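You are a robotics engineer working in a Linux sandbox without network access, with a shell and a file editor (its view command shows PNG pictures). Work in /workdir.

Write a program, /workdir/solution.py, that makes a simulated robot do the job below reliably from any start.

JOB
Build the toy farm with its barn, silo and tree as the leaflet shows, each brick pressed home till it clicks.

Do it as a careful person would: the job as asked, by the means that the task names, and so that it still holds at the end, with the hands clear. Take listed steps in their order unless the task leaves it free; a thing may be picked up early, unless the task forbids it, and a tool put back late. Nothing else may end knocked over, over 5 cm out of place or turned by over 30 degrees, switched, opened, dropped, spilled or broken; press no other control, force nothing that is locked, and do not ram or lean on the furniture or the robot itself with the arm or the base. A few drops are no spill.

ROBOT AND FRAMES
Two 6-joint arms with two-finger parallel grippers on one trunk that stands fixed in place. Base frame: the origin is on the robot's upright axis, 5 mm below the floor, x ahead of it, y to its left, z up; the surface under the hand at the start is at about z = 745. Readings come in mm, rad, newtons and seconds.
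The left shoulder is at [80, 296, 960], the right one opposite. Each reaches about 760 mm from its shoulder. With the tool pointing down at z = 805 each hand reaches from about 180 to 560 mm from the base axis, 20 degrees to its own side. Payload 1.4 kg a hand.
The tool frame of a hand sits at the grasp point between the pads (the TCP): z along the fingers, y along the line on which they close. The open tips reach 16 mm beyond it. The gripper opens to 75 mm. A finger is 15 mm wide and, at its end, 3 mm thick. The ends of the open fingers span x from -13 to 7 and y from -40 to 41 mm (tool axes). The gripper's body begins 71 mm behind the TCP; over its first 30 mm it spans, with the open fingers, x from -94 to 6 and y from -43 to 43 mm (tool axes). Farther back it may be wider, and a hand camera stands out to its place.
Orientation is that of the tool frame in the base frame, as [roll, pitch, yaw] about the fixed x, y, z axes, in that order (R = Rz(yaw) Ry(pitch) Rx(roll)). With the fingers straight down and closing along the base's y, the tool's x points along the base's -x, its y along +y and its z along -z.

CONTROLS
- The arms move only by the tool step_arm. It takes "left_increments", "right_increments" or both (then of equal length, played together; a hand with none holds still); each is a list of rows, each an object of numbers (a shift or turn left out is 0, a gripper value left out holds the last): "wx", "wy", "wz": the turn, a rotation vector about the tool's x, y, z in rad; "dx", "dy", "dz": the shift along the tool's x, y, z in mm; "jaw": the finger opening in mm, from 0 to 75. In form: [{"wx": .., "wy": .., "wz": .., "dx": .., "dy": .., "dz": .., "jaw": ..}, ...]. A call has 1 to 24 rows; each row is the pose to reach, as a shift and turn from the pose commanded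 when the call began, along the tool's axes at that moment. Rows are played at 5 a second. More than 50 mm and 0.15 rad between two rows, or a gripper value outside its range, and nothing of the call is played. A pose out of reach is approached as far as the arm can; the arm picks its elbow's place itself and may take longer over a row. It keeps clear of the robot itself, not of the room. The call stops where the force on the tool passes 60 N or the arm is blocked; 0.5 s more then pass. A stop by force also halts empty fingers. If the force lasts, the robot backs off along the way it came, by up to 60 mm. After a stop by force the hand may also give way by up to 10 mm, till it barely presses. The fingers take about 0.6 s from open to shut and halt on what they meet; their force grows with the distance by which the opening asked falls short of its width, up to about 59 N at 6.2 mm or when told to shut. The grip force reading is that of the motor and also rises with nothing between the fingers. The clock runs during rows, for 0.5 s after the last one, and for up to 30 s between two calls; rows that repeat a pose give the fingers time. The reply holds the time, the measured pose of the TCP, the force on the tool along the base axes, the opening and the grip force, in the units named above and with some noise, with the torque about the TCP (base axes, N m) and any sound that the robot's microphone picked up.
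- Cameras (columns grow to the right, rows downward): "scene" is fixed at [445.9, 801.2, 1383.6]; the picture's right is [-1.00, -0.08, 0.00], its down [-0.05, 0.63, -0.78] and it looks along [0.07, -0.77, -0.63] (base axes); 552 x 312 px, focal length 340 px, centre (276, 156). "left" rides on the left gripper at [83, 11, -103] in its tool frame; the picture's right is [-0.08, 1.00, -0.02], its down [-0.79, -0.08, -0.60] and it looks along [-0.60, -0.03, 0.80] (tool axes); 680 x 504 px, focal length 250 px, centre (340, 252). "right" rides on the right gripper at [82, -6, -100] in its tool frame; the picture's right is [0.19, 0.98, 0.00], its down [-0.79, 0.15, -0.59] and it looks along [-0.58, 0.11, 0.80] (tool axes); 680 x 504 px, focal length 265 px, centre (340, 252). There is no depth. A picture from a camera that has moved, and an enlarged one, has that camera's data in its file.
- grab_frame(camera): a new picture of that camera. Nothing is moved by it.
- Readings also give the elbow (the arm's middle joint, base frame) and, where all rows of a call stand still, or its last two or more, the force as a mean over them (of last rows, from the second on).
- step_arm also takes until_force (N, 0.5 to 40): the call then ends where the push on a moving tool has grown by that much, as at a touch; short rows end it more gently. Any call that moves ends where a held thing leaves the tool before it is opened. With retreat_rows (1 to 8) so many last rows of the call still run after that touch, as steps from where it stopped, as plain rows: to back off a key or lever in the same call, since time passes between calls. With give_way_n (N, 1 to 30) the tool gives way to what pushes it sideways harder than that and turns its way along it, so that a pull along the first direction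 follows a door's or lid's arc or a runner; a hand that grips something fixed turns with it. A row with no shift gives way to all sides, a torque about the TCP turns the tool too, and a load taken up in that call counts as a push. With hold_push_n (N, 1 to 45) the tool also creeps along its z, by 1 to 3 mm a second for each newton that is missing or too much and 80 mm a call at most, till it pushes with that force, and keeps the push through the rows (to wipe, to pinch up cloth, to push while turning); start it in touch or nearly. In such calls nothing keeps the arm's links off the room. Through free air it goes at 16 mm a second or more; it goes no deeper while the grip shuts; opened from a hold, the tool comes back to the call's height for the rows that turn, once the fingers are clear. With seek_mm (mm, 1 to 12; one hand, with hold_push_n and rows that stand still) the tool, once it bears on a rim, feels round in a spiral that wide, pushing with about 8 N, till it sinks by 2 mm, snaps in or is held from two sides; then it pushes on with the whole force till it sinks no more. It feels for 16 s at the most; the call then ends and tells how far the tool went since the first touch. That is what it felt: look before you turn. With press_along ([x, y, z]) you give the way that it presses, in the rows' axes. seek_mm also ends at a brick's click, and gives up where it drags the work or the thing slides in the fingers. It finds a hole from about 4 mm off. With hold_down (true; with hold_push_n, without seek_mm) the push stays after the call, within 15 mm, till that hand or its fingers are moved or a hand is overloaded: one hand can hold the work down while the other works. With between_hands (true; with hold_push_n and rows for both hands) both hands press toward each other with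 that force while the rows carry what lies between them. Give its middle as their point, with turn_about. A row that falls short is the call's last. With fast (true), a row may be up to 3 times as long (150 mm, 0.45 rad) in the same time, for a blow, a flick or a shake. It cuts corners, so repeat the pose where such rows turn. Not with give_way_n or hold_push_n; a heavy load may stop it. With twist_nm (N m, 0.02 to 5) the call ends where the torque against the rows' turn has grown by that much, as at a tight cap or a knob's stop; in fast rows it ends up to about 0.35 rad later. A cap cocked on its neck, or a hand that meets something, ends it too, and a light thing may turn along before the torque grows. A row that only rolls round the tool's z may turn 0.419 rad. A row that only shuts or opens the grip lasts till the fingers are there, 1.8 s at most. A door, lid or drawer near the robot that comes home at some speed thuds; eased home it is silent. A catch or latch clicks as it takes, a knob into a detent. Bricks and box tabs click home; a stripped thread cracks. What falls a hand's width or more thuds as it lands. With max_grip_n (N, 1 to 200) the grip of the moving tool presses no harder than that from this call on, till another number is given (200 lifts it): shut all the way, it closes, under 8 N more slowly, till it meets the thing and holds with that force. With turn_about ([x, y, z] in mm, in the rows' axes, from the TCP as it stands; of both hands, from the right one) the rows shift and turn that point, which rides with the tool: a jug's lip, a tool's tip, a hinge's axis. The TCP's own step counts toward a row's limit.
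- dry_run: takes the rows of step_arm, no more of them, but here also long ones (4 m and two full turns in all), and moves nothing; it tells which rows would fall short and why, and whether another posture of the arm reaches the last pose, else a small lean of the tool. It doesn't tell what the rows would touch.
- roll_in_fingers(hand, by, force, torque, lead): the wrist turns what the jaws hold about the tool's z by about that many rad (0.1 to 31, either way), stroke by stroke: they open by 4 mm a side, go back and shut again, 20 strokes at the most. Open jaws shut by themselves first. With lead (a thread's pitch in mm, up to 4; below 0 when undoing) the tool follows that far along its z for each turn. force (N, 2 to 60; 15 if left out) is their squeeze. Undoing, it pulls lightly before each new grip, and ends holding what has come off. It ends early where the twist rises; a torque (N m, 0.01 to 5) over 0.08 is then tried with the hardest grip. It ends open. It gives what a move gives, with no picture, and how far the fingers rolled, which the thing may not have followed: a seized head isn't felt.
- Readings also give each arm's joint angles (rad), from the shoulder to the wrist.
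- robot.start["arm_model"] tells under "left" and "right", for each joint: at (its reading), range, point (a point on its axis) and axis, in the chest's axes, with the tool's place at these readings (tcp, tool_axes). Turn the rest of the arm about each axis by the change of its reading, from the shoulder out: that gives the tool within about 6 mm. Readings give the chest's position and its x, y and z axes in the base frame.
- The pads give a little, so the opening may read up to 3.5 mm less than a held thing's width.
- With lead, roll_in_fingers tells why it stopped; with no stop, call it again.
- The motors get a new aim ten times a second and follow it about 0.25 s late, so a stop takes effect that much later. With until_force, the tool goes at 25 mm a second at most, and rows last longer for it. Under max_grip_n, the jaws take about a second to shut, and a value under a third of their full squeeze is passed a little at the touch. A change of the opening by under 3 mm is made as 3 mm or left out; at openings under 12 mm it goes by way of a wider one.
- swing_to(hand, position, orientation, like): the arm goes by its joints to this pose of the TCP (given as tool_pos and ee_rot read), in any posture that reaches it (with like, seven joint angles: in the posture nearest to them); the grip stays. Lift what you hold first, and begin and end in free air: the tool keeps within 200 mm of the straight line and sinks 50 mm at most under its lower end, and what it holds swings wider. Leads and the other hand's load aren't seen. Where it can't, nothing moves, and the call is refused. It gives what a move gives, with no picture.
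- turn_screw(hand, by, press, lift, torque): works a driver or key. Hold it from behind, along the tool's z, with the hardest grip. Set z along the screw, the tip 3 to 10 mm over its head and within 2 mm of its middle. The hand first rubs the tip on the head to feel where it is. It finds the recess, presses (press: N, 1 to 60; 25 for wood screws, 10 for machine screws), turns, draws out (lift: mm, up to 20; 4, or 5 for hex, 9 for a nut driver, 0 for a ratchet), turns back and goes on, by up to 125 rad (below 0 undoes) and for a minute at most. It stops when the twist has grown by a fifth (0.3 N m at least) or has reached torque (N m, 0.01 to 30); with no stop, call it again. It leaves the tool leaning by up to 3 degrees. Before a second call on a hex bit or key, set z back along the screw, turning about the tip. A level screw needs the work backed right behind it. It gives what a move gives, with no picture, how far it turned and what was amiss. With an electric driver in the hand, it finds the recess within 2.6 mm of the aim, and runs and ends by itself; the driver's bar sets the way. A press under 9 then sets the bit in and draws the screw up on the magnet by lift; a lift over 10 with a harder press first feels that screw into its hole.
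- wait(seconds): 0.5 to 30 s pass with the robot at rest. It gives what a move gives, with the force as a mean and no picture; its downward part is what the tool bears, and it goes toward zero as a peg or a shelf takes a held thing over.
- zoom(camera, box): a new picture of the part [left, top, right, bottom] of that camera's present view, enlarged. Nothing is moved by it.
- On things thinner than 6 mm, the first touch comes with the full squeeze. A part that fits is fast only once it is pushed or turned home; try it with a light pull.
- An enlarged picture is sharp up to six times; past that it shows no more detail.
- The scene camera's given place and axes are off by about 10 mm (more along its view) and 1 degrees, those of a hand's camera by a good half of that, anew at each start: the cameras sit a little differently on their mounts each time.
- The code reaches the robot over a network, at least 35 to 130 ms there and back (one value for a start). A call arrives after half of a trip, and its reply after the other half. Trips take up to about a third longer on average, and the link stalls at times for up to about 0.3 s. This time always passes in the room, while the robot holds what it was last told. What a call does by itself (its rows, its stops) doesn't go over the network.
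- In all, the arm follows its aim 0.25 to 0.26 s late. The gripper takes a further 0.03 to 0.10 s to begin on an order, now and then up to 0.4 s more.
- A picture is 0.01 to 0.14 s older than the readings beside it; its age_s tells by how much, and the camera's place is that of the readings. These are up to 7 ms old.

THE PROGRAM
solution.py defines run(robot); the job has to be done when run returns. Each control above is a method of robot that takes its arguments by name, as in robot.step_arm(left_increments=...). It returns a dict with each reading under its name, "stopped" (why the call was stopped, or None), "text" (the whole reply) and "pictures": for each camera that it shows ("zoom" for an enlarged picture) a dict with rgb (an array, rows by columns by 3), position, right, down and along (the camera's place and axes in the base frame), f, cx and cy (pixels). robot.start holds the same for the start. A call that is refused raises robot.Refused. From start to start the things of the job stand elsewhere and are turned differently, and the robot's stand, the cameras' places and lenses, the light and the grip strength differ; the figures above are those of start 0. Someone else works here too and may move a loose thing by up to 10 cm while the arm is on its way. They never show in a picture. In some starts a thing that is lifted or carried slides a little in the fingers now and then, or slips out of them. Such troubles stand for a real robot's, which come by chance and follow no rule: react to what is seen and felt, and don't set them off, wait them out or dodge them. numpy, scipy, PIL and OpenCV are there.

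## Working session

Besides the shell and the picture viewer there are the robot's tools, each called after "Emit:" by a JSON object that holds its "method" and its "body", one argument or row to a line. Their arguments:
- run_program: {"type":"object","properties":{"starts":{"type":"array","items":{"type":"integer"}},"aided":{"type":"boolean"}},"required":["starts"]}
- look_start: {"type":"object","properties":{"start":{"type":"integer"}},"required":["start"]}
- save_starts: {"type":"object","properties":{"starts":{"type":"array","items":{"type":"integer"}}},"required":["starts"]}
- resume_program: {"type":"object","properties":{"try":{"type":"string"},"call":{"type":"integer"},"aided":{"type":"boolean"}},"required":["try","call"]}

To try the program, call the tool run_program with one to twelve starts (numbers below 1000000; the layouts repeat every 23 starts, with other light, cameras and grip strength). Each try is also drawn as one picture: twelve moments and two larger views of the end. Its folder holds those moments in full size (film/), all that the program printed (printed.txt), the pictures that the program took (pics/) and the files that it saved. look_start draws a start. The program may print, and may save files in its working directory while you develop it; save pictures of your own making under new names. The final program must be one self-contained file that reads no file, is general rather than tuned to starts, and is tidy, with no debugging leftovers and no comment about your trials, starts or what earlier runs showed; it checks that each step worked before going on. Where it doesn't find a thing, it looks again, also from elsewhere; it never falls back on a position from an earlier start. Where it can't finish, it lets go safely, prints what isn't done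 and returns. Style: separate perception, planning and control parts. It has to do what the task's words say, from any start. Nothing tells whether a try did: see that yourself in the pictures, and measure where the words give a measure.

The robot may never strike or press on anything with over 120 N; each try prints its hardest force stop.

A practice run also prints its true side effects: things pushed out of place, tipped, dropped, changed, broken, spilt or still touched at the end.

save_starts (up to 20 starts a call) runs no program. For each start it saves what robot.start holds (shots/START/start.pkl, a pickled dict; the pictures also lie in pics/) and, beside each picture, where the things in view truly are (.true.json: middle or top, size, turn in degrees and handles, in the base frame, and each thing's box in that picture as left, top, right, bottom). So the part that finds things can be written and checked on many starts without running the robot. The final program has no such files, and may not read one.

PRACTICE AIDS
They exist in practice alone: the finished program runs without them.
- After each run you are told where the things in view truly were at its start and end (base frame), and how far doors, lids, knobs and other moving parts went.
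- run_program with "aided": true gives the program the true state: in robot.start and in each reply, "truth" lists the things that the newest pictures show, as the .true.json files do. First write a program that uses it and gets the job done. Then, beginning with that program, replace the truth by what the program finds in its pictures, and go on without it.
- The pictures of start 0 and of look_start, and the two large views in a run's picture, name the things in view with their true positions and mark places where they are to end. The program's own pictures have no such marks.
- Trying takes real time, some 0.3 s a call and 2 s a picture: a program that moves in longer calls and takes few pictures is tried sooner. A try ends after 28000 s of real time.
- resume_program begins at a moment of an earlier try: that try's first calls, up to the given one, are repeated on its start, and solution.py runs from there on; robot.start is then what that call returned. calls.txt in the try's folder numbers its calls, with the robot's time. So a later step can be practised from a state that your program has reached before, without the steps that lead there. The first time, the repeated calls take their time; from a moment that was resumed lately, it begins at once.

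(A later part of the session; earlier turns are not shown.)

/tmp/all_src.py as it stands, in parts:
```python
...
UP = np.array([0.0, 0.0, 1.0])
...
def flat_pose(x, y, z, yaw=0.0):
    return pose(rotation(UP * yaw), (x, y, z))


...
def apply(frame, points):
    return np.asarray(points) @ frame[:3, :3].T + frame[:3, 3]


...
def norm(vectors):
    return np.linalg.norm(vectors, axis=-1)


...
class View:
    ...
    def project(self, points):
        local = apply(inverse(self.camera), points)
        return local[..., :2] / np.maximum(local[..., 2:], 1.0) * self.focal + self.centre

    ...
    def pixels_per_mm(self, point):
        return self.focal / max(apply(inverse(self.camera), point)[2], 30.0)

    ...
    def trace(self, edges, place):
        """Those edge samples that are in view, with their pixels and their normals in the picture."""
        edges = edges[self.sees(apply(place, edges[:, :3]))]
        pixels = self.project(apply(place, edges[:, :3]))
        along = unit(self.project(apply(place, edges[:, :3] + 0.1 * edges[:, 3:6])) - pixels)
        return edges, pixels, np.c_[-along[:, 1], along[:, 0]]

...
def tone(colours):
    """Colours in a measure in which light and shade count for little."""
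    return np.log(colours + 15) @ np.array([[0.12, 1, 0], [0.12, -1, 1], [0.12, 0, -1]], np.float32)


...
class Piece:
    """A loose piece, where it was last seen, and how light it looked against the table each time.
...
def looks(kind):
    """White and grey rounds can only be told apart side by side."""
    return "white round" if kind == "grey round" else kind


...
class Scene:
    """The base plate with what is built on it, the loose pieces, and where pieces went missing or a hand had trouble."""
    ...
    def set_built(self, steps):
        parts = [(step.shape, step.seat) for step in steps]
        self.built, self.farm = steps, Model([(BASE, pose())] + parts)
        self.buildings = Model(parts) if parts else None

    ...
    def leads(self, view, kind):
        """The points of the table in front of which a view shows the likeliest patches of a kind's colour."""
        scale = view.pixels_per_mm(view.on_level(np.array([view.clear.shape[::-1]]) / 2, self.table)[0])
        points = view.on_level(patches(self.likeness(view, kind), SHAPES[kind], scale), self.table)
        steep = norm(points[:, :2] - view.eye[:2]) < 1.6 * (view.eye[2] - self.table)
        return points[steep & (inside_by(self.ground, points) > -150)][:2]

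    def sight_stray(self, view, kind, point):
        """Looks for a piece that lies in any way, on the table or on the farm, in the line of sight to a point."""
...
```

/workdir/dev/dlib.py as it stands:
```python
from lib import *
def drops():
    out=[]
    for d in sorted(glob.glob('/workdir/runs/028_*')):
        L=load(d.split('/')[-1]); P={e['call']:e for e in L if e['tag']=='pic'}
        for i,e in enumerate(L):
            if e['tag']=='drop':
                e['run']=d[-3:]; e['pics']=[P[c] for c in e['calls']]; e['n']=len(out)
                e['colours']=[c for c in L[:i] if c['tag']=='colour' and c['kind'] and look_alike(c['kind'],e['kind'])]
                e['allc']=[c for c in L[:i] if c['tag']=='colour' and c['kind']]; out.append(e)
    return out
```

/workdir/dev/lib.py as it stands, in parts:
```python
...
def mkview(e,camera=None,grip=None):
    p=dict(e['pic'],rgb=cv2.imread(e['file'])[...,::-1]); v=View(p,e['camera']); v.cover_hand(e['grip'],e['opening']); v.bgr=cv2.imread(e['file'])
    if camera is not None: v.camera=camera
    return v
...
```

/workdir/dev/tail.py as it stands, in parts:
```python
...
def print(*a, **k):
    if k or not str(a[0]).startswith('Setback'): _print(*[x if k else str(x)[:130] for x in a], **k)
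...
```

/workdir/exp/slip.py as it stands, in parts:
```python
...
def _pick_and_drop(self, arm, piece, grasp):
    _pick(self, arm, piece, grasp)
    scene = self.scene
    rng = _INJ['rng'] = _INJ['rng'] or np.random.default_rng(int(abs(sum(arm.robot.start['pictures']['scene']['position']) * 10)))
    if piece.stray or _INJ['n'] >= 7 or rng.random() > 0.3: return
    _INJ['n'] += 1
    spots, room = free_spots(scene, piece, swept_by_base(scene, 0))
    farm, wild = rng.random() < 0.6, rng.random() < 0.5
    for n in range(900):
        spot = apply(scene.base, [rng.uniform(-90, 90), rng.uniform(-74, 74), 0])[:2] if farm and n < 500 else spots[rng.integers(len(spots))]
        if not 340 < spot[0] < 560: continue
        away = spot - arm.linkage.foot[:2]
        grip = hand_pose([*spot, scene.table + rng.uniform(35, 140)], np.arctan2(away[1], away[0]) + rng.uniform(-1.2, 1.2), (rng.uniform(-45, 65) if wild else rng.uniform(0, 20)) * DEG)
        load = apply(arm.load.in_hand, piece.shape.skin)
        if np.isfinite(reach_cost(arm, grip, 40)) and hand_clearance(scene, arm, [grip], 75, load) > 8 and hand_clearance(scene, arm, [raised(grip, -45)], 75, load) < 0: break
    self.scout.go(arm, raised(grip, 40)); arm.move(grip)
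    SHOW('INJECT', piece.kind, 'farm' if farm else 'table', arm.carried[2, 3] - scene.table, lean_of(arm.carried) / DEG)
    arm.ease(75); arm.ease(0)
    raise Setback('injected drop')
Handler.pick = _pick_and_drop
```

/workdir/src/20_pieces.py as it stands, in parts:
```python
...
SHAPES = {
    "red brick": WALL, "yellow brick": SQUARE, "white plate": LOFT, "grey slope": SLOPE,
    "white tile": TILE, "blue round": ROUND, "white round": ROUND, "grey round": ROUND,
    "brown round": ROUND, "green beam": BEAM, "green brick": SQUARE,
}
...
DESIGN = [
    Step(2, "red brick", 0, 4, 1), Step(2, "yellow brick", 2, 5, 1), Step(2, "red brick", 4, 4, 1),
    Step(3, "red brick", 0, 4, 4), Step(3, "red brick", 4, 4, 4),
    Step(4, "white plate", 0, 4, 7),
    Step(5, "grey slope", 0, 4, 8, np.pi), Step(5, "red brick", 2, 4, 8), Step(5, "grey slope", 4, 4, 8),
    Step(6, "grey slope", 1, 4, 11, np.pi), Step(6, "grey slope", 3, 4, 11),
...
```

```bash
cd /workdir/dev && sed -i 's/look_alike(c\[.kind.\],e\[.kind.\])/looks(c["kind"])==looks(e["kind"])/' dlib.py && cat > r2.py <<'EOF'
import os; os.environ['OMP_NUM_THREADS']='1'; os.environ['OPENBLAS_NUM_THREADS']='1'
import lib
from dlib import *
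cv2.setNumThreads(1)
D=drops()
msgs=[]
lib.SHOW=lambda *a: msgs.append(' '.join(f'{x:.2f}' if isinstance(x,(float,np.floating)) else str(x) for x in a))
def scene_of(e):
    s=Scene([]); s.base=e['base']; s.surveyor.base=flat_pose(0,0,e['table']); s.set_built(DESIGN[:e['built']]); s.ground=e['ground']
    s.pieces=[Piece(looks(k),p,[0]) for k,p in e['pieces']]
    for c in e['allc']:
        k=looks(c['kind']); s.tones[k]=s.tones[k][-10:]+list(tone(np.array([c['top'],c['sides']])-5)-tone(c['table']-5))
    return s
if __name__=='__main__':
  for n in eval(sys.argv[1]):
    e=D[n]; s=scene_of(e); kind=looks(e['kind']); t=time.time(); msgs.clear()
    c=np.array(e['thing']['centre']) if e['thing'] else None
    v=mkview(e['pics'][0]); L=s.leads(v,kind)
    d=[round(float(norm(v.project(p)-v.project(c))/v.pixels_per_mm(c))) for p in L] if c is not None else len(L)
    out=f'{n} {e["run"]} {kind} leads {d}'
    if len(e['pics'])>1:
        v=mkview(e['pics'][1]); L=s.leads(v,kind); k=len(s.pieces)
        if c is not None: L=sorted(L,key=lambda p:norm(v.project(p)-v.project(c)))
        for p in L[:1]: s.sight_stray(v,kind,p)
        out+=f' | {len(L)} '+' '.join(m.split('[')[0] for m in msgs)
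        if len(s.pieces)>k: out+=f' FOUND {"" if c is None else (apply(s.pieces[-1].place,UP*SHAPES[kind].top/2)-c).round(0)}'
    print(out,f'{time.time()-t:.0f}s',flush=True)
EOF
(python r2.py 'range(0,107,2)' > /tmp/r2a.txt 2>&1 & python r2.py 'range(1,107,2)' > /tmp/r2b.txt 2>&1; wait); sort -n /tmp/r2a.txt /tmp/r2b.txt | sed 's/in view//; s/filled//; s/unrest//; s/  */ /g'
```

```text
0 112 brown round leads 1 | 1 fallen 0.67 1.05 1.00 0.38 0.21 lean 179.24 FOUND 7s
1 112 red brick leads [2] | 1 fallen 0.85 0.90 1.00 0.32 1.01 lean 89.80 FOUND [-1. -2. -3.] 5s
2 112 grey slope leads [5] | 1 fallen 0.89 1.11 1.00 0.28 0.02 lean 139.83 FOUND [ 1. 1. -2.] 6s
3 112 blue round leads [7] | 1 fallen 0.91 0.95 1.00 0.52 1.42 lean 179.42 FOUND [-0. -0. -3.] 7s
4 112 yellow brick leads [5] | 1 fallen 0.84 0.33 1.00 0.31 1.07 lean 89.90 FOUND [-0. -1. -0.] 4s
5 112 green beam leads 1 | 1 fallen 0.88 1.06 0.98 0.20 1.13 lean 179.76 FOUND 6s
6 112 white round leads 2 | 2 fallen 0.66 0.52 0.95 0.63 0.68 lean 81.00 FOUND 7s
7 112 red brick leads [3, 178] | 1 fallen 0.91 0.74 1.00 0.35 0.17 lean 17.21 FOUND [ 1. -0. -2.] 6s
8 112 grey slope leads [3, 111] | 2 fallen 0.87 1.10 0.99 0.28 1.57 lean 7.83 FOUND [ 0. -0. -1.] 8s
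9 112 white round leads 2 | 2 fallen 0.74 1.09 1.00 0.59 0.06 lean 0.18 FOUND 7s
10 112 red brick leads [496] | 0 0s
11 112 grey slope leads [4, 205] | 1 fallen 0.87 1.08 1.00 0.29 0.64 lean 0.20 FOUND [ 0. -1. -1.] 6s
12 112 red brick leads [91, 6] | 2 fallen 0.89 0.93 1.00 0.33 0.29 lean 0.14 FOUND [ 1. -0. -2.] 5s
13 113 brown round leads 2 | 1 fallen 0.78 1.05 1.00 0.44 1.66 lean 179.14 FOUND 8s
14 113 grey slope leads [4, 160] | 1 fallen 0.92 1.11 1.00 0.30 0.29 lean 139.27 FOUND [-1. 2. -1.] 6s
15 113 green brick leads 2 | 1 fallen 0.81 1.07 1.00 0.30 0.46 lean 0.24 FOUND 3s
16 113 white round leads 2 | 2 fallen 0.95 0.97 1.00 0.63 0.11 lean 179.30 FOUND 7s
17 113 white plate leads [11] | 1 fallen 0.71 0.92 0.92 0.14 0.29 lean 0.52 FOUND [-15. -6. -1.] 11s
18 113 green beam leads 2 | 1 fallen 0.93 1.10 1.00 0.28 0.43 lean 179.65 FOUND 8s
19 113 blue round leads [12] | 1 fallen 0.90 1.03 1.00 0.58 1.47 lean 178.87 FOUND [ 51. 8. -59.] 7s
20 113 white tile leads 2 | 1 fallen 0.95 0.95 1.00 0.25 0.46 lean 0.19 FOUND 3s
21 113 grey slope leads 2 | 1 fallen 0.85 1.11 1.00 0.32 0.53 lean 139.04 FOUND 5s
22 113 red brick leads 1 | 1 fallen 0.92 1.01 0.61 0.16 1.13 lean 179.34 FOUND 4s
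23 113 white round leads 2 | 0 0s
24 113 grey slope leads 2 | 2 fallen 0.73 1.09 1.00 0.32 0.54 lean 0.45 FOUND 7s
25 113 red brick leads 2 | 2 fallen 0.94 1.09 0.90 0.29 0.38 lean 179.85 FOUND 4s
26 114 brown round leads 2 | 1 fallen 0.88 1.02 1.00 0.49 0.34 lean 90.32 FOUND 7s
27 114 grey slope leads [7, 102] | 1 fallen 0.80 0.90 0.93 0.27 0.14 lean 17.63 FOUND [-0. 2. -1.] 8s
28 114 red brick leads [4] | 1 fallen 0.92 0.82 1.00 0.31 0.10 lean 0.37 FOUND [ 0. -0. -1.] 5s
29 114 white plate leads [18] | 1 fallen 0.96 1.06 1.00 0.22 1.30 lean 0.08 FOUND [-1. -2. -2.] 16s
30 114 white round leads 2 | 2 fallen 0.43 0.36 0.59 0.41 0.42 lean 167.55 6s
31 114 blue round leads [0, 206] | 1 fallen 0.85 0.73 0.88 0.67 2.64 lean 8.39 FOUND [-1. -0. -1.] 8s
32 114 green beam leads 1 | 1 fallen 0.65 0.55 0.17 0.02 0.49 lean 175.18 5s
33 114 white tile leads [296, 8] | 1 fallen 0.98 1.10 1.00 0.24 0.70 lean 165.16 FOUND [ 1. -1. -1.] 4s
34 114 red brick leads [149] | 0 0s
35 114 blue round leads 1 | 1 fallen 0.94 0.89 1.00 0.61 0.32 lean 0.66 FOUND 7s
36 114 white round leads 2 | 2 fallen 0.93 1.08 1.00 0.64 0.97 lean 0.17 FOUND 8s
37 114 grey slope leads 2 | 1 fallen 0.94 1.11 1.00 0.33 0.16 lean 139.48 FOUND 5s
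38 114 green brick leads 1 | 1 fallen 0.95 1.11 0.93 0.35 0.64 lean 179.85 FOUND 3s
39 114 red brick leads 1 | 1 fallen 0.92 1.01 1.00 0.29 0.39 lean 179.74 FOUND 5s
40 114 white round leads 2 | 2 fallen 0.85 0.75 1.00 0.62 0.78 lean 89.17 FOUND 7s
41 115 brown round leads 1 | 1 fallen 0.86 0.58 1.00 0.54 2.39 lean 0.15 FOUND 7s
42 115 grey slope leads [2] | 1 fallen 0.93 0.94 1.00 0.28 0.06 lean 0.17 FOUND [ 0. -1. -2.] 9s
43 115 blue round leads [12] | 1 fallen 0.91 0.97 1.00 0.53 0.59 lean 89.78 FOUND [ 0. 0. -2.] 8s
44 115 green brick leads 1 | 1 fallen 0.83 1.05 0.98 0.41 1.71 lean 0.12 FOUND 4s
45 115 red brick leads [1] | 1 fallen 0.91 0.75 1.00 0.29 0.10 lean 0.20 FOUND [ 1. -1. -2.] 5s
46 115 white round leads [394, 79] | 2 fallen 0.87 1.00 1.00 0.55 1.31 lean 179.65 FOUND [ 1. -1. -3.] 7s
47 115 grey slope leads [80, 3] | 2 fallen 0.94 0.82 1.00 0.32 0.42 lean 0.34 FOUND [ 1. -0. -1.] 5s
48 115 blue round leads [3, 96] | 1 fallen 0.80 0.23 1.00 0.44 0.15 lean 90.60 FOUND [ 1. -0. -1.] 8s
49 115 grey slope leads [1, 115] | 2 fallen 0.79 1.09 0.96 0.27 0.18 lean 13.13 FOUND [ 2. 0. -1.] 8s
50 115 grey slope leads [299, 6] | 1 fallen 0.94 0.92 1.00 0.30 0.21 lean 0.09 FOUND [-1. -1. -1.] 11s
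51 116 brown round leads 1 | 1 fallen 0.81 0.44 0.33 0.07 0.38 lean 155.85 7s
52 116 white round leads 1 | 1 fallen 0.73 0.38 1.00 0.62 0.09 lean 89.28 FOUND 7s
53 116 green beam leads 1 | 0 0s
54 116 blue round leads [2] | 1 fallen 0.84 0.88 0.94 0.57 0.86 lean 0.18 FOUND [ 1. -1. -2.] 8s
55 116 grey slope leads [3, 337] | 1 fallen 0.86 0.33 1.00 0.27 0.98 lean 89.99 FOUND [ 1. 0. -1.] 6s
56 116 green brick leads 1 | 1 fallen 0.88 0.89 1.00 0.35 0.80 lean 14.15 FOUND 4s
57 116 white tile leads [155, 7] | 2 fallen 0.98 1.10 1.00 0.19 0.91 lean 179.91 FOUND [ 0. -1. -6.] 3s
58 116 white round leads 2 | 2 fallen 0.77 0.89 0.89 0.20 1.52 lean 0.37 FOUND 7s
59 116 blue round leads 1 | 1 fallen 0.89 0.75 1.00 0.60 1.48 lean 89.23 FOUND 7s
60 116 grey slope leads 2 | 2 fallen 0.85 -0.03 0.33 0.08 1.31 lean 90.34 4s
61 116 white round leads 2 | 1 fallen 0.79 0.44 1.00 0.54 1.54 lean 89.56 FOUND 7s
62 117 brown round leads 2 | 2 fallen 0.45 0.65 1.00 0.27 2.28 lean 147.20 7s
63 117 red brick leads [2] | 1 fallen 0.90 1.00 0.94 0.31 1.14 lean 0.36 FOUND [ 2. 2. -2.] 6s
64 117 grey slope leads [0, 236] | 1 fallen 0.69 1.08 0.97 0.33 0.12 lean 0.37 FOUND [ 3. 1. -2.] 8s
65 117 yellow brick leads [47] | 1 fallen 0.95 0.96 1.00 0.33 2.00 lean 179.83 FOUND [ 42. 80. -46.] 3s
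66 117 blue round leads 2 | 1 fallen 0.81 0.89 1.00 0.55 0.48 lean 0.23 FOUND 7s
67 117 white round leads 2 | 2 fallen 0.82 1.10 0.91 0.46 1.96 lean 9.56 FOUND 7s
68 117 green brick leads 1 | 1 fallen 0.89 1.04 0.87 0.40 1.49 lean 0.33 FOUND 4s
69 117 white tile leads 1 | 1 fallen 0.95 1.11 1.00 0.24 0.11 lean 179.63 FOUND 4s
70 117 white plate leads 2 | 1 fallen 0.92 1.04 1.00 0.18 0.35 lean 0.25 FOUND 11s
71 117 green beam leads 2 | 2 fallen 0.65 0.32 0.29 0.07 1.49 lean 71.22 6s
72 117 red brick leads 1 | 1 fallen 0.93 1.03 0.96 0.32 1.70 lean 179.64 FOUND 4s
73 117 white round leads 2 | 2 fallen 0.85 0.61 1.00 0.66 2.63 lean 89.01 FOUND 7s
74 117 grey slope leads 2 | 1 fallen 0.90 0.51 0.95 0.30 4.40 lean 89.84 FOUND 5s
75 117 blue round leads 1 | 1 fallen 0.39 0.80 0.49 0.20 0.31 lean 168.64 6s
76 117 white round leads 2 | 2 fallen 0.94 1.10 1.00 0.60 0.70 lean 0.46 FOUND 7s
77 117 grey slope leads 2 | 2 fallen 0.85 0.56 0.81 0.26 2.34 lean 89.86 FOUND 4s
78 117 red brick leads 2 | 1 fallen 0.94 0.79 1.00 0.32 0.62 lean 0.10 FOUND 4s
79 118 brown round leads 0 | 1 fallen 0.59 0.63 0.54 -0.09 1.46 lean 171.57 7s
80 118 white round leads 2 | 2 fallen 0.83 0.32 1.00 0.57 0.92 lean 89.29 FOUND 7s
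81 118 white plate leads [9] | 1 fallen 0.97 1.08 1.00 0.21 0.57 lean 0.01 FOUND [ 0. 1. -3.] 12s
82 118 red brick leads [3] | 1 fallen 0.88 1.01 0.95 0.32 1.63 lean 0.09 FOUND [-1. -0. -2.] 6s
83 118 grey slope leads [5, 220] | 1 fallen 0.87 0.26 1.00 0.23 0.55 lean 90.01 FOUND [-0. -1. -2.] 6s
84 118 green brick leads 2 | 1 fallen 0.93 0.78 1.00 0.34 0.78 lean 0.05 FOUND 3s
85 118 green beam leads 2 | 1 fallen 0.93 1.10 0.52 0.10 0.19 lean 179.79 5s
86 118 white tile leads [1, 110] | 2 fallen 0.91 0.91 1.00 0.27 0.13 lean 2.07 FOUND [-1. -0. 0.] 4s
87 118 blue round leads [1] | 1 fallen 0.87 0.85 0.92 0.49 1.59 lean 13.62 FOUND [ 0. 0. -2.] 7s
88 118 red brick leads [5, 120] | 1 fallen 0.88 0.30 1.00 0.23 0.67 lean 90.34 FOUND [ 1. 1. -1.] 5s
89 118 grey slope leads [159, 1] | 1 fallen 0.85 1.11 1.00 0.29 0.35 lean 139.73 FOUND [ 0. -0. -1.] 5s
90 118 white round leads [1, 114] | 2 fallen 0.92 1.09 1.00 0.56 0.69 lean 0.26 FOUND [ 1. 0. -0.] 8s
91 118 grey slope leads [3, 137] | 2 fallen 0.92 1.04 1.00 0.26 0.38 lean 0.14 FOUND [ 1. 0. -1.] 5s
92 118 red brick leads [5] | 1 fallen 0.94 0.61 1.00 0.30 0.68 lean 0.14 FOUND [ 1. -1. -0.] 5s
93 118 grey slope leads [2] | 1 fallen 0.83 0.20 1.00 0.21 1.07 lean 139.83 FOUND [ 1. -0. 0.] 5s
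94 119 brown round leads 2 | 1 fallen 0.78 0.39 1.00 0.46 1.07 lean 89.84 FOUND 7s
95 119 green brick leads 1 | 1 fallen 0.88 0.58 0.97 0.41 0.30 lean 0.43 FOUND 4s
96 119 white plate leads [21] | 1 fallen 0.91 0.98 0.99 0.23 1.98 lean 0.05 FOUND [ 1. 0. -2.] 17s
97 119 grey slope leads [2, 95] | 2 fallen 0.89 0.65 0.97 0.40 0.13 lean 0.29 FOUND [ 2. 1. -1.] 16s
98 119 red brick leads [9] | 1 fallen 0.97 0.74 1.00 0.29 0.34 lean 0.26 FOUND [ 2. 0. -1.] 5s
99 119 white round leads 2 | 2 fallen 0.90 1.10 0.99 0.59 1.79 lean 26.83 FOUND 7s
100 119 white tile leads [1, 143] | 1 fallen 0.97 0.97 1.00 0.26 0.51 lean 0.25 FOUND [-0. 2. -1.] 3s
101 119 green beam leads 1 | 1 fallen 0.96 0.81 1.00 0.23 0.12 lean 1.25 FOUND 6s
102 119 blue round leads [8] | 1 fallen 0.83 0.53 1.00 0.55 0.56 lean 89.73 FOUND [ 2. -1. -2.] 7s
103 119 grey slope leads [7, 144] | 1 fallen 0.93 0.86 1.00 0.28 0.78 lean 12.80 FOUND [ 1. 1. -1.] 5s
104 119 blue round leads [4, 156] | 1 fallen 0.87 0.69 1.00 0.55 0.28 lean 89.75 FOUND [ 2. 1. -2.] 7s
105 119 grey slope leads [4, 62] | 2 fallen 0.92 0.94 1.00 0.29 0.07 lean 0.11 FOUND [ 1. 2. -2.] 6s
106 119 grey slope leads [2, 102] | 2 fallen 0.93 0.99 1.00 0.34 0.64 lean 0.16 FOUND [ 2. 0. -1.] 5s
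```

Emit:
{"method": "run_program", "body": {
  "starts": [120,121,122,123]
}}

```text
start 120: the program ran to its end; ended at 972 s after 520 calls; force stops 0; side effects: none; picture: runs/029_start120/film.png
truly, at the start (base frame, mm): beige base plate middle [475.0, -15.0, 755.0], turned -157.0 degrees; red two-by-three brick middle [582.0, 280.0, 761.0], turned -117.0 degrees; red two-by-three brick middle [619.0, -82.0, 761.0], turned 163.0 degrees; yellow two-by-two brick middle [434.0, -356.0, 761.0], turned -68.0 degrees; red two-by-three brick middle [530.0, -498.0, 761.0], turned 136.0 degrees; red two-by-three brick middle [515.0, 140.0, 761.0], turned -142.0 degrees; white three-by-six building plate middle [723.0, 291.0, 755.0], turned -91.0 degrees; red two-by-three brick middle [425.0, 407.0, 761.0], turned -120.0 degrees; grey two-by-three sloped brick middle [671.0, -491.0, 761.0], turned 178.0 degrees; grey two-by-three sloped brick middle [667.0, -292.0, 761.0], turned 90.0 degrees; grey two-by-three sloped brick middle [432.0, -255.0, 761.0], turned 91.0 degrees; grey two-by-three sloped brick middle [606.0, -371.0, 761.0], turned 17.0 degrees; white two-by-three building tile middle [403.0, 231.0, 753.0], turned 72.0 degrees; blue round brick middle [637.0, -160.0, 761.0], turned -173.0 degrees; white round brick middle [398.0, 141.0, 761.0], turned 179.0 degrees; blue round brick middle [489.0, -189.0, 761.0], turned 73.0 degrees
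truly, at the end (base frame, mm): beige base plate middle [468.0, -94.0, 755.0], turned -156.0 degrees; red two-by-three brick middle [478.0, -116.0, 787.0], turned -66.0 degrees; red two-by-three brick middle [619.0, -82.0, 761.0], turned 163.0 degrees; yellow two-by-two brick middle [510.0, -111.0, 767.0], turned -66.0 degrees; red two-by-three brick middle [536.0, -90.0, 768.0], turned 114.0 degrees; red two-by-three brick middle [536.0, -90.0, 787.0], turned 114.0 degrees; white three-by-six building plate middle [429.0, -110.0, 765.0], turned -71.0 degrees; red two-by-three brick middle [478.0, -116.0, 767.0], turned 114.0 degrees; grey two-by-three sloped brick middle [671.0, -491.0, 761.0], turned 178.0 degrees; grey two-by-three sloped brick middle [667.0, -292.0, 761.0], turned 90.0 degrees; grey two-by-three sloped brick middle [432.0, -255.0, 761.0], turned 91.0 degrees; grey two-by-three sloped brick middle [606.0, -371.0, 761.0], turned 17.0 degrees; white two-by-three building tile middle [403.0, 231.0, 753.0], turned 72.0 degrees; blue round brick middle [637.0, -160.0, 761.0], turned -173.0 degrees; white round brick middle [398.0, 141.0, 761.0], turned 179.0 degrees; blue round brick middle [452.0, -363.0, 761.0], turned 120.0 degrees
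Giving up: the white plate cannot be reached.
Not built: white plate of step 4, grey slope of step 5, red brick of step 5, grey slope of step 5, grey slope of step 6, grey slop

start 121: the program ran to its end; ended at 2617 s after 1732 calls; force stops 0; side effects: none; picture: runs/029_start121/film.png
truly, at the start (base frame, mm): beige base plate middle [427.0, 116.0, 750.0], turned -79.0 degrees; red two-by-three brick middle [477.0, 573.0, 757.0], turned -70.0 degrees; red two-by-three brick middle [320.0, 599.0, 757.0], turned -60.0 degrees; yellow two-by-two brick middle [296.0, 123.0, 757.0], turned -20.0 degrees; red two-by-three brick middle [600.0, 46.0, 757.0], turned 113.0 degrees; red two-by-three brick middle [482.0, -180.0, 757.0], turned 5.0 degrees; white three-by-six building plate middle [440.0, 330.0, 750.0], turned 49.0 degrees; red two-by-three brick middle [476.0, -267.0, 757.0], turned -22.0 degrees; grey two-by-three sloped brick middle [388.0, -196.0, 757.0], turned -105.0 degrees; grey two-by-three sloped brick middle [331.0, 293.0, 757.0], turned 23.0 degrees; grey two-by-three sloped brick middle [560.0, -233.0, 757.0], turned 130.0 degrees; grey two-by-three sloped brick middle [413.0, -99.0, 757.0], turned 67.0 degrees; white two-by-three building tile middle [332.0, 496.0, 748.0], turned -49.0 degrees; blue round brick middle [407.0, 425.0, 757.0], turned -105.0 degrees; white round brick middle [515.0, 395.0, 757.0], turned 13.0 degrees; blue round brick middle [296.0, -27.0, 757.0], turned 76.0 degrees
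truly, at the end (base frame, mm): beige base plate middle [424.0, 117.0, 750.0], turned -79.0 degrees; red two-by-three brick middle [448.0, 121.0, 763.0], turned 11.0 degrees; red two-by-three brick middle [436.0, 184.0, 763.0], turned -169.0 degrees; yellow two-by-two brick middle [449.0, 154.0, 763.0], turned -79.0 degrees; red two-by-three brick middle [448.0, 121.0, 782.0], turned -169.0 degrees; white three-by-six building plate middle [442.0, 153.0, 795.0], turned -79.0 degrees; grey two-by-three sloped brick middle [439.0, 168.0, 827.0], turned 101.0 degrees; grey two-by-three sloped brick middle [448.0, 121.0, 808.0], turned -79.0 degrees; grey two-by-three sloped brick middle [445.0, 137.0, 827.0], turned -79.0 degrees; grey two-by-three sloped brick middle [436.0, 184.0, 808.0], turned 101.0 degrees; white two-by-three building tile middle [442.0, 153.0, 838.0], turned -169.0 degrees; blue round brick middle [467.0, 60.0, 802.0], turned -169.0 degrees; white round brick middle [467.0, 60.0, 821.0], turned 11.0 degrees; blue round brick middle [467.0, 60.0, 763.0], turned 101.0 degrees; white round brick middle [467.0, 60.0, 783.0], turned -169.0 degrees; grey round brick middle [467.0, 60.0, 840.0], turned 11.0 degrees
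Giving up: the left arm did not get there: out of reach.
Not built: green brick of step 10.

start 122: the program ran to its end; ended at 1549 s after 939 calls; force stops 0; side effects: none; picture: runs/029_start122/film.png
truly, at the start (base frame, mm): beige base plate middle [488.0, 81.0, 751.0], turned -80.0 degrees; red two-by-three brick middle [380.0, 197.0, 758.0], turned 143.0 degrees; red two-by-three brick middle [374.0, -275.0, 758.0], turned 109.0 degrees; yellow two-by-two brick middle [335.0, 141.0, 758.0], turned -111.0 degrees; red two-by-three brick middle [329.0, 261.0, 758.0], turned -34.0 degrees; red two-by-three brick middle [387.0, 340.0, 758.0], turned 113.0 degrees; white three-by-six building plate middle [451.0, 462.0, 751.0], turned 162.0 degrees; red two-by-three brick middle [614.0, 96.0, 758.0], turned -94.0 degrees; grey two-by-three sloped brick middle [513.0, -191.0, 758.0], turned -24.0 degrees; grey two-by-three sloped brick middle [365.0, 22.0, 758.0], turned 64.0 degrees; grey two-by-three sloped brick middle [421.0, 245.0, 758.0], turned 88.0 degrees; grey two-by-three sloped brick middle [605.0, -212.0, 758.0], turned -95.0 degrees; white two-by-three building tile middle [349.0, 535.0, 749.0], turned -56.0 degrees; blue round brick middle [525.0, 259.0, 758.0], turned -10.0 degrees; white round brick middle [578.0, 185.0, 758.0], turned 139.0 degrees; blue round brick middle [467.0, 581.0, 758.0], turned 165.0 degrees
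truly, at the end (base frame, mm): beige base plate middle [452.0, 131.0, 751.0], turned -80.0 degrees; red two-by-three brick middle [475.0, 135.0, 764.0], turned 10.0 degrees; red two-by-three brick middle [464.0, 198.0, 783.0], turned -170.0 degrees; yellow two-by-two brick middle [478.0, 168.0, 764.0], turned -170.0 degrees; red two-by-three brick middle [475.0, 135.0, 783.0], turned 10.0 degrees; red two-by-three brick middle [464.0, 198.0, 764.0], turned -170.0 degrees; white three-by-six building plate middle [470.0, 166.0, 796.0], turned 100.0 degrees; red two-by-three brick middle [470.0, 166.0, 809.0], turned -170.0 degrees; grey two-by-three sloped brick middle [467.0, 182.0, 828.0], turned 100.0 degrees; grey two-by-three sloped brick middle [464.0, 198.0, 809.0], turned 100.0 degrees; grey two-by-three sloped brick middle [475.0, 135.0, 809.0], turned -80.0 degrees; grey two-by-three sloped brick middle [473.0, 151.0, 828.0], turned -80.0 degrees; white two-by-three building tile middle [470.0, 166.0, 839.0], turned -170.0 degrees; blue round brick middle [408.0, 165.0, 767.0], turned -26.0 degrees; white round brick middle [578.0, 185.0, 758.0], turned 139.0 degrees; blue round brick middle [467.0, 581.0, 758.0], turned 165.0 degrees
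Giving up: the blue round cannot be reached.
Not built: blue round of step 8, white round of step 8, blue round of step 9, white round of step 9, grey round of step 9, brown r

start 123: the program ran to its end; ended at 1984 s after 1063 calls; force stops 0; side effects: none; picture: runs/029_start123/film.png
truly, at the start (base frame, mm): beige base plate middle [422.0, 71.0, 744.0], turned -61.0 degrees; red two-by-three brick middle [323.0, -275.0, 751.0], turned -18.0 degrees; red two-by-three brick middle [481.0, -107.0, 751.0], turned 29.0 degrees; yellow two-by-two brick middle [403.0, -139.0, 751.0], turned -69.0 degrees; red two-by-three brick middle [577.0, 24.0, 751.0], turned -36.0 degrees; red two-by-three brick middle [407.0, -383.0, 751.0], turned -149.0 degrees; white three-by-six building plate middle [262.0, 391.0, 744.0], turned -128.0 degrees; red two-by-three brick middle [673.0, -193.0, 751.0], turned 83.0 degrees; grey two-by-three sloped brick middle [301.0, 156.0, 751.0], turned -90.0 degrees; grey two-by-three sloped brick middle [412.0, 381.0, 751.0], turned 151.0 degrees; grey two-by-three sloped brick middle [365.0, -71.0, 751.0], turned 27.0 degrees; grey two-by-three sloped brick middle [588.0, 108.0, 751.0], turned -121.0 degrees; white two-by-three building tile middle [407.0, 498.0, 742.0], turned -161.0 degrees; blue round brick middle [469.0, 220.0, 751.0], turned -67.0 degrees; white round brick middle [579.0, -340.0, 751.0], turned -63.0 degrees; blue round brick middle [308.0, -60.0, 751.0], turned 94.0 degrees
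truly, at the end (base frame, mm): beige base plate middle [419.0, 66.0, 744.0], turned -60.0 degrees; red two-by-three brick middle [440.0, 78.0, 757.0], turned -150.0 degrees; red two-by-three brick middle [408.0, 133.0, 757.0], turned 30.0 degrees; yellow two-by-two brick middle [431.0, 110.0, 757.0], turned -60.0 degrees; red two-by-three brick middle [440.0, 78.0, 776.0], turned 30.0 degrees; white three-by-six building plate middle [424.0, 106.0, 789.0], turned 120.0 degrees; red two-by-three brick middle [424.0, 106.0, 802.0], turned 30.0 degrees; grey two-by-three sloped brick middle [439.0, 78.0, 802.0], turned -60.0 degrees; grey two-by-three sloped brick middle [408.0, 133.0, 802.0], turned 120.0 degrees; grey two-by-three sloped brick middle [416.0, 119.0, 821.0], turned 120.0 degrees; grey two-by-three sloped brick middle [432.0, 92.0, 821.0], turned -60.0 degrees; white two-by-three building tile middle [424.0, 106.0, 832.0], turned -150.0 degrees; blue round brick middle [469.0, 220.0, 751.0], turned -67.0 degrees; white round brick middle [455.0, 49.0, 760.0], turned 9.0 degrees; blue round brick middle [478.0, 26.0, 757.0], turned 120.0 degrees; white round brick middle [566.0, 525.0, 751.0], turned 20.0 degrees
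Giving up: the white round cannot be reached.
Not built: white round of step 8, blue round of step 9, white round of step 9, grey round of step 9, brown round of step 10, green
```

```bash
cd /workdir && cat > dev/st.sh <<'EOF'
#!/bin/bash
# st.sh RUN [from] [to]: stray-related trace
grep -E "INJECT|fallen|SETBACK|PUT|put z|DRAG|Traceback|Error|pop|SURPLUS|SHIFT|SWEEP" /workdir/runs/$1/trace.txt | grep -v "injected drop" | awk -v a=${2:-0} -v b=${3:-99999} '{n=substr($1,2)+0; if(n>=a&&n<=b) print}' | sed -E 's/^\[([0-9]+) [0-9]+s\]/\1/; s/ +/ /g; s/in view |filled |unrest //g; s/\.[0-9] / /g' | cut -c1-${W:-110}
EOF
chmod +x dev/st.sh; dev/st.sh 029_start120 | head -40; echo; dev/st.sh 029_start122 | head -70
```

```text
67 PUT green beam [ 543. -272 747.7] lean 0.0
70 put z 0.35 lean 0.21 True
73 SHIFT BASE right [-12 -84 0] [ 0. 8. 6 127 -127 -0. ]
86 SETBACK the red brick is not where it was
195 PUT red brick [417. 51 747.9] lean 0.0
198 put z 0.44 lean 0.33 True
242 PUT red brick [417. 51 747.5] lean 0.0
245 put z 0.78 lean 0.23 True
300 PUT red brick [417. 51 747.4] lean 0.0
303 put z 1.05 lean 0.33 True
334 DRAG white plate left [725. 291 749.8] [-175. 2 0. ] [ 0 -0. -0.8]
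354 INJECT white plate farm 80 14.71
362 fallen 0.97 1.09 0.98 0.23 0 lean 0 [ 429 -110 758. ]
371 PUT blue round [ 453. -362 747.4] lean 0.0
374 put z 0.33 lean 0.32 True
379 SETBACK the white plate cannot be reached
384 fallen 0.97 1.08 0.98 0.23 1.15 lean 0.13 [ 428 -108 758.4]
386 SETBACK the white plate cannot be reached
391 fallen 0.98 1.09 0.98 0.23 1 lean 0.14 [ 428 -108 758.3]
393 SETBACK the white plate cannot be reached
398 fallen 0.97 1.09 0.97 0.23 0.62 lean 0.09 [ 428 -109 758.1]
400 SETBACK the white plate cannot be reached
405 fallen 0.97 1.09 0.98 0.23 0.84 lean 0.15 [ 428 -109 758.4]
407 SETBACK the white plate cannot be reached
412 fallen 0.98 1.09 0.98 0.23 0.99 lean 0.25 [ 429 -108 758.5]
414 SETBACK the white plate cannot be reached
419 fallen 0.97 1.09 0.98 0.23 0.92 lean 0.22 [ 429 -108 758.8]
421 SETBACK the white plate cannot be reached
426 fallen 0.98 1.08 0.98 0.23 1.22 lean 0.21 [ 428 -108 758.4]
428 SETBACK the white plate cannot be reached
433 fallen 0.97 1.09 0.98 0.23 0.84 lean 0.18 [ 429. -109 758.2]
435 SETBACK the white plate cannot be reached
440 fallen 0.97 1.04 0.98 0.23 0.87 lean 0.22 [ 429 -108 758.7]
442 SETBACK the white plate cannot be reached
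447 fallen 0.98 1.09 0.98 0.23 0.78 lean 0.15 [ 428 -109 758.4]
449 SETBACK the white plate cannot be reached
454 fallen 0.98 1.09 0.98 0.23 0 lean 0.23 [ 429 -109 758.5]
456 SETBACK the white plate cannot be reached
461 fallen 0.97 1.09 0.98 0.23 0.82 lean 0.24 [ 429 -109 758.4]
463 SETBACK the white plate cannot be reached

74 PUT red brick [479 326 743.2] lean 0.0
77 put z 0.72 lean 0.22 True
80 SHIFT BASE left [-36 48 0] [ -0. -6 7 -123 123 8.6]
103 INJECT red brick table 78.39 50.65
214 PUT red brick [461 -33 743.4] lean 0.0
217 put z 0.04 lean 0.08 True
259 PUT red brick [461 -33 743.7] lean 0.0
262 put z 0.27 lean 0.38 True
299 INJECT white plate farm 34.73 8.54
306 fallen 0.96 1 0.98 0.21 1.43 lean 0.04 [443 51 754.5]
314 PUT white plate [425 380 743.5] lean 0.01
317 put z 0 lean 0.24 True
359 INJECT grey slope farm 41.15 1.6
366 fallen 0.81 -0 1 0.23 0.63 lean 89 [396 203 768.2]
374 PUT grey slope [338. 346 749.2] lean 13.8
378 put z 0.81 lean 13.93 True
395 INJECT grey slope table 32.76 21.52
402 fallen 0.92 0.85 1 0 0 lean 139.56 [387 354 758.8]
411 PUT grey slope [411 428 758.8] lean 73.56
414 put z 0.12 lean 73 True
420 fallen 0.91 1.11 1 0 0.86 lean 139.78 [403 443. 758.6]
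427 PUT grey slope [438 452 756. ] lean 51.78
431 put z 0.28 lean 51.94 True
459 DRAG red brick right [613 94 752.6] [-121 -146 0. ] [ 0 0 -0.7]
480 INJECT red brick table 41 16.28
487 fallen 0.91 0.61 1 0 0.55 lean 89.97 [417 507 759.1]
494 PUT red brick [335 354 770.9] lean 90.0
497 put z 1.13 lean 89.91 True
503 fallen 0 -0 1 0.27 0.69 lean 90.74 [326 353 762.7]
511 SETBACK the fingers did not close squarely on the red brick
516 fallen 0.91 -0 1 0.27 0.58 lean 89.78 [328 354 759. ]
523 PUT red brick [335 346 747.3] lean 13.78
526 put z 0.45 lean 13 True
554 TEXT step_arm ['heard: click, pop']
580 INJECT grey slope farm 48.48 44.48
587 fallen 0.84 1.03 0.98 0.28 0.11 lean 0.12 [399 113 754.6]
595 PUT grey slope [392. 326 743.6] lean 0.05
598 put z 0.85 lean 0.17 True
643 PUT grey slope [371 -15 743.8] lean 0.0
646 put z 0.13 lean 0.02 True
676 DRAG grey slope right [ 604 -214 753.5] [-60 -9 0. ] [ 0 0 -0.9]
691 PUT grey slope [371 -33 743.7] lean 0.0
694 put z 0.05 lean 0.28 True
775 INJECT blue round farm 46.43 33.97
782 fallen 0.94 0.87 0 0.53 2.01 lean 10.23 [408 160 752.9]
784 SETBACK the blue round cannot be reached
789 fallen 0.92 0.87 0.92 0.54 1.78 lean 10.05 [408 160 753.3]
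791 SETBACK the blue round cannot be reached
796 fallen 0.92 0.87 0.92 0.53 1.94 lean 10.17 [408 160 753.1]
798 SETBACK the blue round cannot be reached
803 fallen 0.92 0.88 0.92 0.53 1 lean 9.85 [408 160 753.2]
805 SETBACK the blue round cannot be reached
810 fallen 0 0.88 0.91 0.54 2.01 lean 9.84 [408 160 753. ]
812 SETBACK the blue round cannot be reached
817 fallen 0.92 0.87 0.92 0.53 1.88 lean 9.67 [408 160 753.1]
819 SETBACK the blue round cannot be reached
824 fallen 0.91 0.87 0.92 0.54 2.01 lean 9.89 [408 160 753. ]
826 SETBACK the blue round cannot be reached
831 fallen 0.92 0.88 0.92 0.53 1 lean 10.02 [408 160 753.1]
833 SETBACK the blue round cannot be reached
838 fallen 0.91 0.88 0.93 0.53 1.81 lean 9.66 [408. 161 753.2]
840 SETBACK the blue round cannot be reached
845 fallen 0.91 0.88 0.92 0.52 1.86 lean 9 [408. 160 753.2]
847 SETBACK the blue round cannot be reached
852 fallen 0.94 0.88 0.91 0.53 1.84 lean 9.88 [407 161 752.6]
854 SETBACK the blue round cannot be reached
859 fallen 0.92 0.88 0.91 0.53 1.94 lean 9.83 [408 160 752.8]
861 SETBACK the blue round cannot be reached
866 fallen 0.89 0.87 0.93 0.51 1.76 lean 9 [408. 160 753.2]
868 SETBACK the blue round cannot be reached
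```

```bash
cd /workdir && dev/st.sh 029_start121 | grep -v "put z.*True" | head -75; echo; dev/st.sh 029_start123 | grep -v "put z.*True"| head -50
```

```text
107 fallen 0.72 0.72 0.27 0.08 2.16 lean 13.55 [171 23 744.3]
108 fallen 0.92 0.95 1 0.04 2.04 lean 0.14 [297 123 744.8]
115 fallen 0.75 0.01 1 0.15 2.49 lean 42.07 [ 709 -107 759.6]
129 fallen 0.38 0.17 1 -0.11 0.37 lean 44 [739 4 761.8]
142 DRAG green brick right [ 715 -105 766.8] [-170. 92 0. ] [ 0 0 -0.7]
151 SETBACK the green brick is not where it was
156 fallen 0.69 0.23 1 0 0.85 lean 66.64 [ 727 -102 759.9]
158 DRAG green brick right [ 736 -101 763.7] [-191 -56 0. ] [ 0 0 -0.6]
168 fallen 0.52 0.28 1 0.11 0 lean 40.66 [ 717 -109 753.5]
172 SETBACK the green brick is not where it was
177 fallen 0.63 1.04 0 -0.06 0.27 lean 0.31 [ 474 -274 742.6]
178 fallen 0 1.05 1 -0.03 0.17 lean 0 [ 474. -182 742.9]
260 INJECT red brick table 35.42 0.3
281 INJECT red brick farm 53.43 9.01
288 fallen 0.92 1.03 1 0.32 0 lean 174.66 [399 109 776.8]
291 fallen 0.68 0.85 0.84 0.03 0.36 lean 170.74 [397. 117 776.4]
301 PUT red brick [282 116. 768.3] lean 94.37
310 fallen 0.88 0.04 1 0.24 0.65 lean 89.93 [282 111 767.6]
311 fallen 0.66 0.01 1 0.02 0.46 lean 89.48 [239 -37 764. ]
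317 fallen 0.45 0.24 1 0 0.74 lean 66.22 [206 144 756.8]
326 PUT red brick [305. 54 748.2] lean 12.93
336 fallen 0.54 0.13 0.74 0.14 1.89 lean 84.97 [ 262 -162 760.7]
342 fallen 0.94 0.33 1 -0.05 5 lean 179.16 [304 48 761.7]
343 fallen 0 0.36 1 -0.03 5.26 lean 179.06 [304 56 761.5]
344 fallen 0.47 0.13 0.94 0.12 0.01 lean 141.23 [217 68 770.3]
351 fallen 0.72 0.72 0.29 0.08 1.07 lean 33.77 [173. 9 752.8]
352 fallen 0.54 0.12 0.31 0.07 1.63 lean 165.89 [197 64 767. ]
357 fallen 0.71 0.84 1 -0.03 0.27 lean 0.15 [605 38 743.2]
360 fallen 0.54 0 0.94 0.09 5.02 lean 172.98 [742 -94 772.8]
363 fallen 0.71 0 0.94 0.09 0.39 lean 72.84 [731 -97 759.1]
365 DRAG green brick right [739 -94 761.9] [-191 -57 0. ] [ 0 0 -0.6]
374 SETBACK the green brick is not where it was
379 fallen 0.79 1.04 1 -0.08 0.68 lean 0.33 [ 463 -183 742.4]
429 INJECT red brick table 44.66 33.36
436 fallen 0.95 1.08 1 0.31 0 lean 179.86 [ 560 -170 766.3]
437 fallen 0 0 1 -0 0.74 lean 179 [ 560 -162 766.1]
440 fallen 0.56 0.86 1 0.03 1.31 lean 179.74 [ 561 -161 765.6]
443 fallen 0.72 0 1 -0.17 2.45 lean 179.66 [ 558 -160 764.4]
450 PUT red brick [297 56 764.6] lean 109.01
455 SETBACK the right arm did not get there: out of reach
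459 PUT red brick [297 92 764.6] lean 109.01
463 SETBACK the right arm did not get there: out of reach
467 PUT red brick [297 110 764.6] lean 109.01
471 SETBACK the right arm did not get there: out of reach
475 PUT red brick [336 -65 764.6] lean 109.01
478 put z 5.25 lean 108.86 False
484 fallen 0.91 -0.01 1 0.24 1.27 lean 89.99 [336 -61 760.5]
490 fallen 0 0.03 1 0.04 1.84 lean 89.98 [ 281 -180 763.7]
497 PUT red brick [302 48 750.8] lean 28.99
508 fallen 0.57 0.01 0.86 0.16 1.56 lean 89.88 [ 246 -163 762.4]
509 fallen 0.82 1.03 1 -0 0.29 lean 0.49 [299 55 743.1]
515 fallen 0.98 0.28 1 0 5.48 lean 179 [305 51 761.5]
516 fallen 0.66 0.39 1 0.16 5.36 lean 179.15 [298 55 761.6]
517 fallen 0.52 -0.02 0 0.06 0.68 lean 46 [216 60 755.3]
524 fallen 0.72 0.72 0.22 0.08 1.52 lean 7.01 [172 25. 746.7]
531 fallen 0.52 0 1 0.16 3.45 lean 42.25 [ 723 -103. 758.6]
532 fallen 0.39 0.26 1 0.14 0 lean 136.18 [722 18 769.2]
535 fallen 0.56 0.22 1 0.15 4.63 lean 42.25 [ 722 -103 759.8]
536 fallen 0.35 0.29 1 0.12 3.83 lean 138.52 [727 23 764.9]
541 fallen 0.91 0.34 0.33 0.04 1.67 lean 176.43 [218 -11 765.7]
550 fallen 0 0.19 1 0.09 0 lean 87.26 [726 3 761. ]
583 fallen 0.37 0.16 1 0.09 2.08 lean 86.88 [762 31 759.4]
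585 fallen 0.43 0.19 1 0.07 0.24 lean 137.45 [722. 34 768.1]
587 fallen 0.91 0.69 0.39 -0.03 7 lean 0.38 [428. 180 749.4]
591 fallen 0.69 -0.09 0.39 0.06 1 lean 163.44 [ 279 -228 770. ]
593 fallen 0.81 1.05 1 -0.14 0.18 lean 0.11 [299 55 743.4]
594 fallen 0.71 0.15 0.38 0.05 2.05 lean 168.82 [ 279 -231 770. ]
598 fallen 0.53 0.22 1 0.11 1.12 lean 136.17 [727 5 770.9]
600 fallen 0.56 0.27 1 0.11 1.51 lean 163.01 [734 1 770. ]
602 fallen 0.54 0.19 1 0.11 1 lean 144.76 [724 6 773.7]
603 fallen 0.28 0.32 1 -0 1.66 lean 65.51 [724 117 758.1]
612 INJECT red brick farm 67.75 5.0
619 fallen 0 1.02 0.99 0.31 0.59 lean 169.81 [344 106 770.1]
620 fallen 0.67 0.82 1 0.02 0.81 lean 169.71 [336 105 768.8]
621 fallen 0.54 -0.01 0.52 0.16 2.04 lean 90.01 [ 251 -191 761.5]

239 INJECT red brick farm 58.41 0.49
246 fallen 0.86 0.72 1 0.18 1 lean 0 [434 67 767.1]
261 PUT red brick [ 512 -123 737.9] lean 0.11
313 fallen 0.71 0.21 0.39 0 2.85 lean 175.75 [175 -24 747. ]
315 fallen 0.97 1.03 1 0.06 0.57 lean 0.27 [262 391 738.6]
388 INJECT red brick table 42.55 20.2
395 fallen 0 0.37 1 0.26 0.35 lean 89.78 [ 445 -131 753.7]
403 PUT red brick [ 493 -158 740.4] lean 8.78
419 PUT red brick [ 332 -159 738.2] lean 0.0
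437 INJECT red brick table 32.72 32.76
444 fallen 0.83 0 1 0.28 1.34 lean 90.01 [403 357 755.4]
451 PUT red brick [396 393 762.7] lean 90.0
461 fallen 0.87 0.79 1 0.28 2.13 lean 88.13 [388 398 751.9]
469 PUT red brick [472 326 744.4] lean 24.13
508 INJECT grey slope table 95 52.63
515 fallen 0.92 0.94 1 0.32 0.24 lean 140.42 [478 321 754.1]
524 PUT grey slope [386 392 752.4] lean 65.42
534 fallen 0.88 1.12 1 0.28 1.21 lean 139.33 [385 403 755.1]
542 PUT grey slope [471 329 751.1] lean 56.33
592 INJECT grey slope farm 45.16 26.03
600 fallen 0.83 1.11 1 0 0.53 lean 16.57 [388 -21 744.9]
608 PUT grey slope [ 367 -179 738. ] lean 0.33
624 PUT grey slope [ 332 -141 738.2] lean 0.0
655 DRAG grey slope left [589 107 748. ] [-69 25 0. ] [ 0 -0 -0.9]
784 INJECT white round table 37.78 22.19
791 fallen 0.59 0.01 1 0.48 2.23 lean 94.51 [465 -46 757.5]
792 fallen 0.46 0.62 0.76 0.27 0 lean 139.91 [689 15 763.4]
795 fallen 0.86 0.49 1 0.53 0.25 lean 89.33 [465 -46. 753.6]
804 PUT white round [ 493 -139 741.6] lean 13.33
822 INJECT white round farm 100.85 31.89
830 fallen 0.73 1.02 0.53 -0.03 2.13 lean 14.03 [451 49 751.8]
831 fallen 0 0 0 0.07 1.76 lean 61 [458 106 780. ]
834 fallen 0.81 1.07 0.94 0.49 1.86 lean 12.68 [454. 48 747.9]
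836 SETBACK the white round cannot be reached
841 fallen 0.91 0.96 0.53 -0 0.66 lean 12 [453 48 750. ]
842 fallen 0.38 0.22 1 0.57 1.18 lean 123.23 [669 177. 760.3]
845 fallen 0.83 1.03 0.93 0.47 1 lean 12.73 [453 48 747.6]
847 SETBACK the white round cannot be reached
852 fallen 0.82 0.97 0.51 -0.01 0.83 lean 13.11 [453 49 749.7]
853 fallen 0.34 0.32 1 0.52 2.17 lean 47 [657 172 751.8]
856 fallen 0.75 1.05 0.93 0.48 1.73 lean 12.47 [453 48 747.6]
858 SETBACK the white round cannot be reached
863 fallen 0.34 0.59 0.45 0 2.49 lean 43.35 [465 46 753.5]
864 fallen 0.32 0.27 1 0.48 2.05 lean 45.56 [664 172 746.7]
867 fallen 0.79 1.05 0.94 0.48 1.75 lean 12.85 [453 48 748.2]
869 SETBACK the white round cannot be reached
874 fallen 0.49 0.52 0.45 0.03 1.54 lean 27.51 [463 47 751.8]
875 fallen 0.44 0.13 1 0.55 1.68 lean 123.75 [671. 176 759.5]
878 fallen 0.81 1.05 0.96 0.47 1.45 lean 12.65 [455 48 749.1]
883 SETBACK the white round is not between the fingers
```

```bash
cd /workdir/dev && cat v1.py v2.py
```

```text
from lib import *
L=load(sys.argv[1]); calls=[int(c) for c in sys.argv[2:]]
ims=[]; S=float(os.environ.get("S",1)); BOTH=int(os.environ.get("B",0))
for i,e in enumerate(L):
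    if e['tag']=='pic' and e['call'] in calls:
        v=mkview(e); im=cv2.resize(v.bgr,None,fx=S,fy=S,interpolation=cv2.INTER_CUBIC)
        ims+=[im.copy()]*BOTH
        for f in L[i+1:]:
            if f['tag']=='pic': break
            if f['tag']=='fit':
                m=MODELS[SHAPES[f['kind']]]; draw(im,v,edges_from(v,m,f['place']),f['place'],(0,255,0),S)
            if f['tag']=='base':
                m=Model([(BASE,pose())]+[(s.shape,s.seat) for s in DESIGN[:f['built']]]); draw(im,v,edges_from(v,m,f['place']),f['place'],(0,0,255),S)
        ims.append(im)
cv2.imwrite('/workdir/view/a.png',grid(ims,2))
from lib import *
L=load(sys.argv[1]); a,b=int(sys.argv[2]),int(sys.argv[3]); S=float(os.environ.get('S',.4))
ims=[]
for e in L:
    if e['tag']=='pic' and a<=e['call']<=b:
        im=cv2.resize(cv2.imread(e['file']),(int(680*S),int(504*S)),interpolation=cv2.INTER_AREA); cv2.putText(im,str(e['call']),(3,14),0,.5,(0,255,255),1); ims.append(im)
cv2.imwrite('/workdir/view/a.png',grid(ims,min(len(ims),int(2.45/S))))
```

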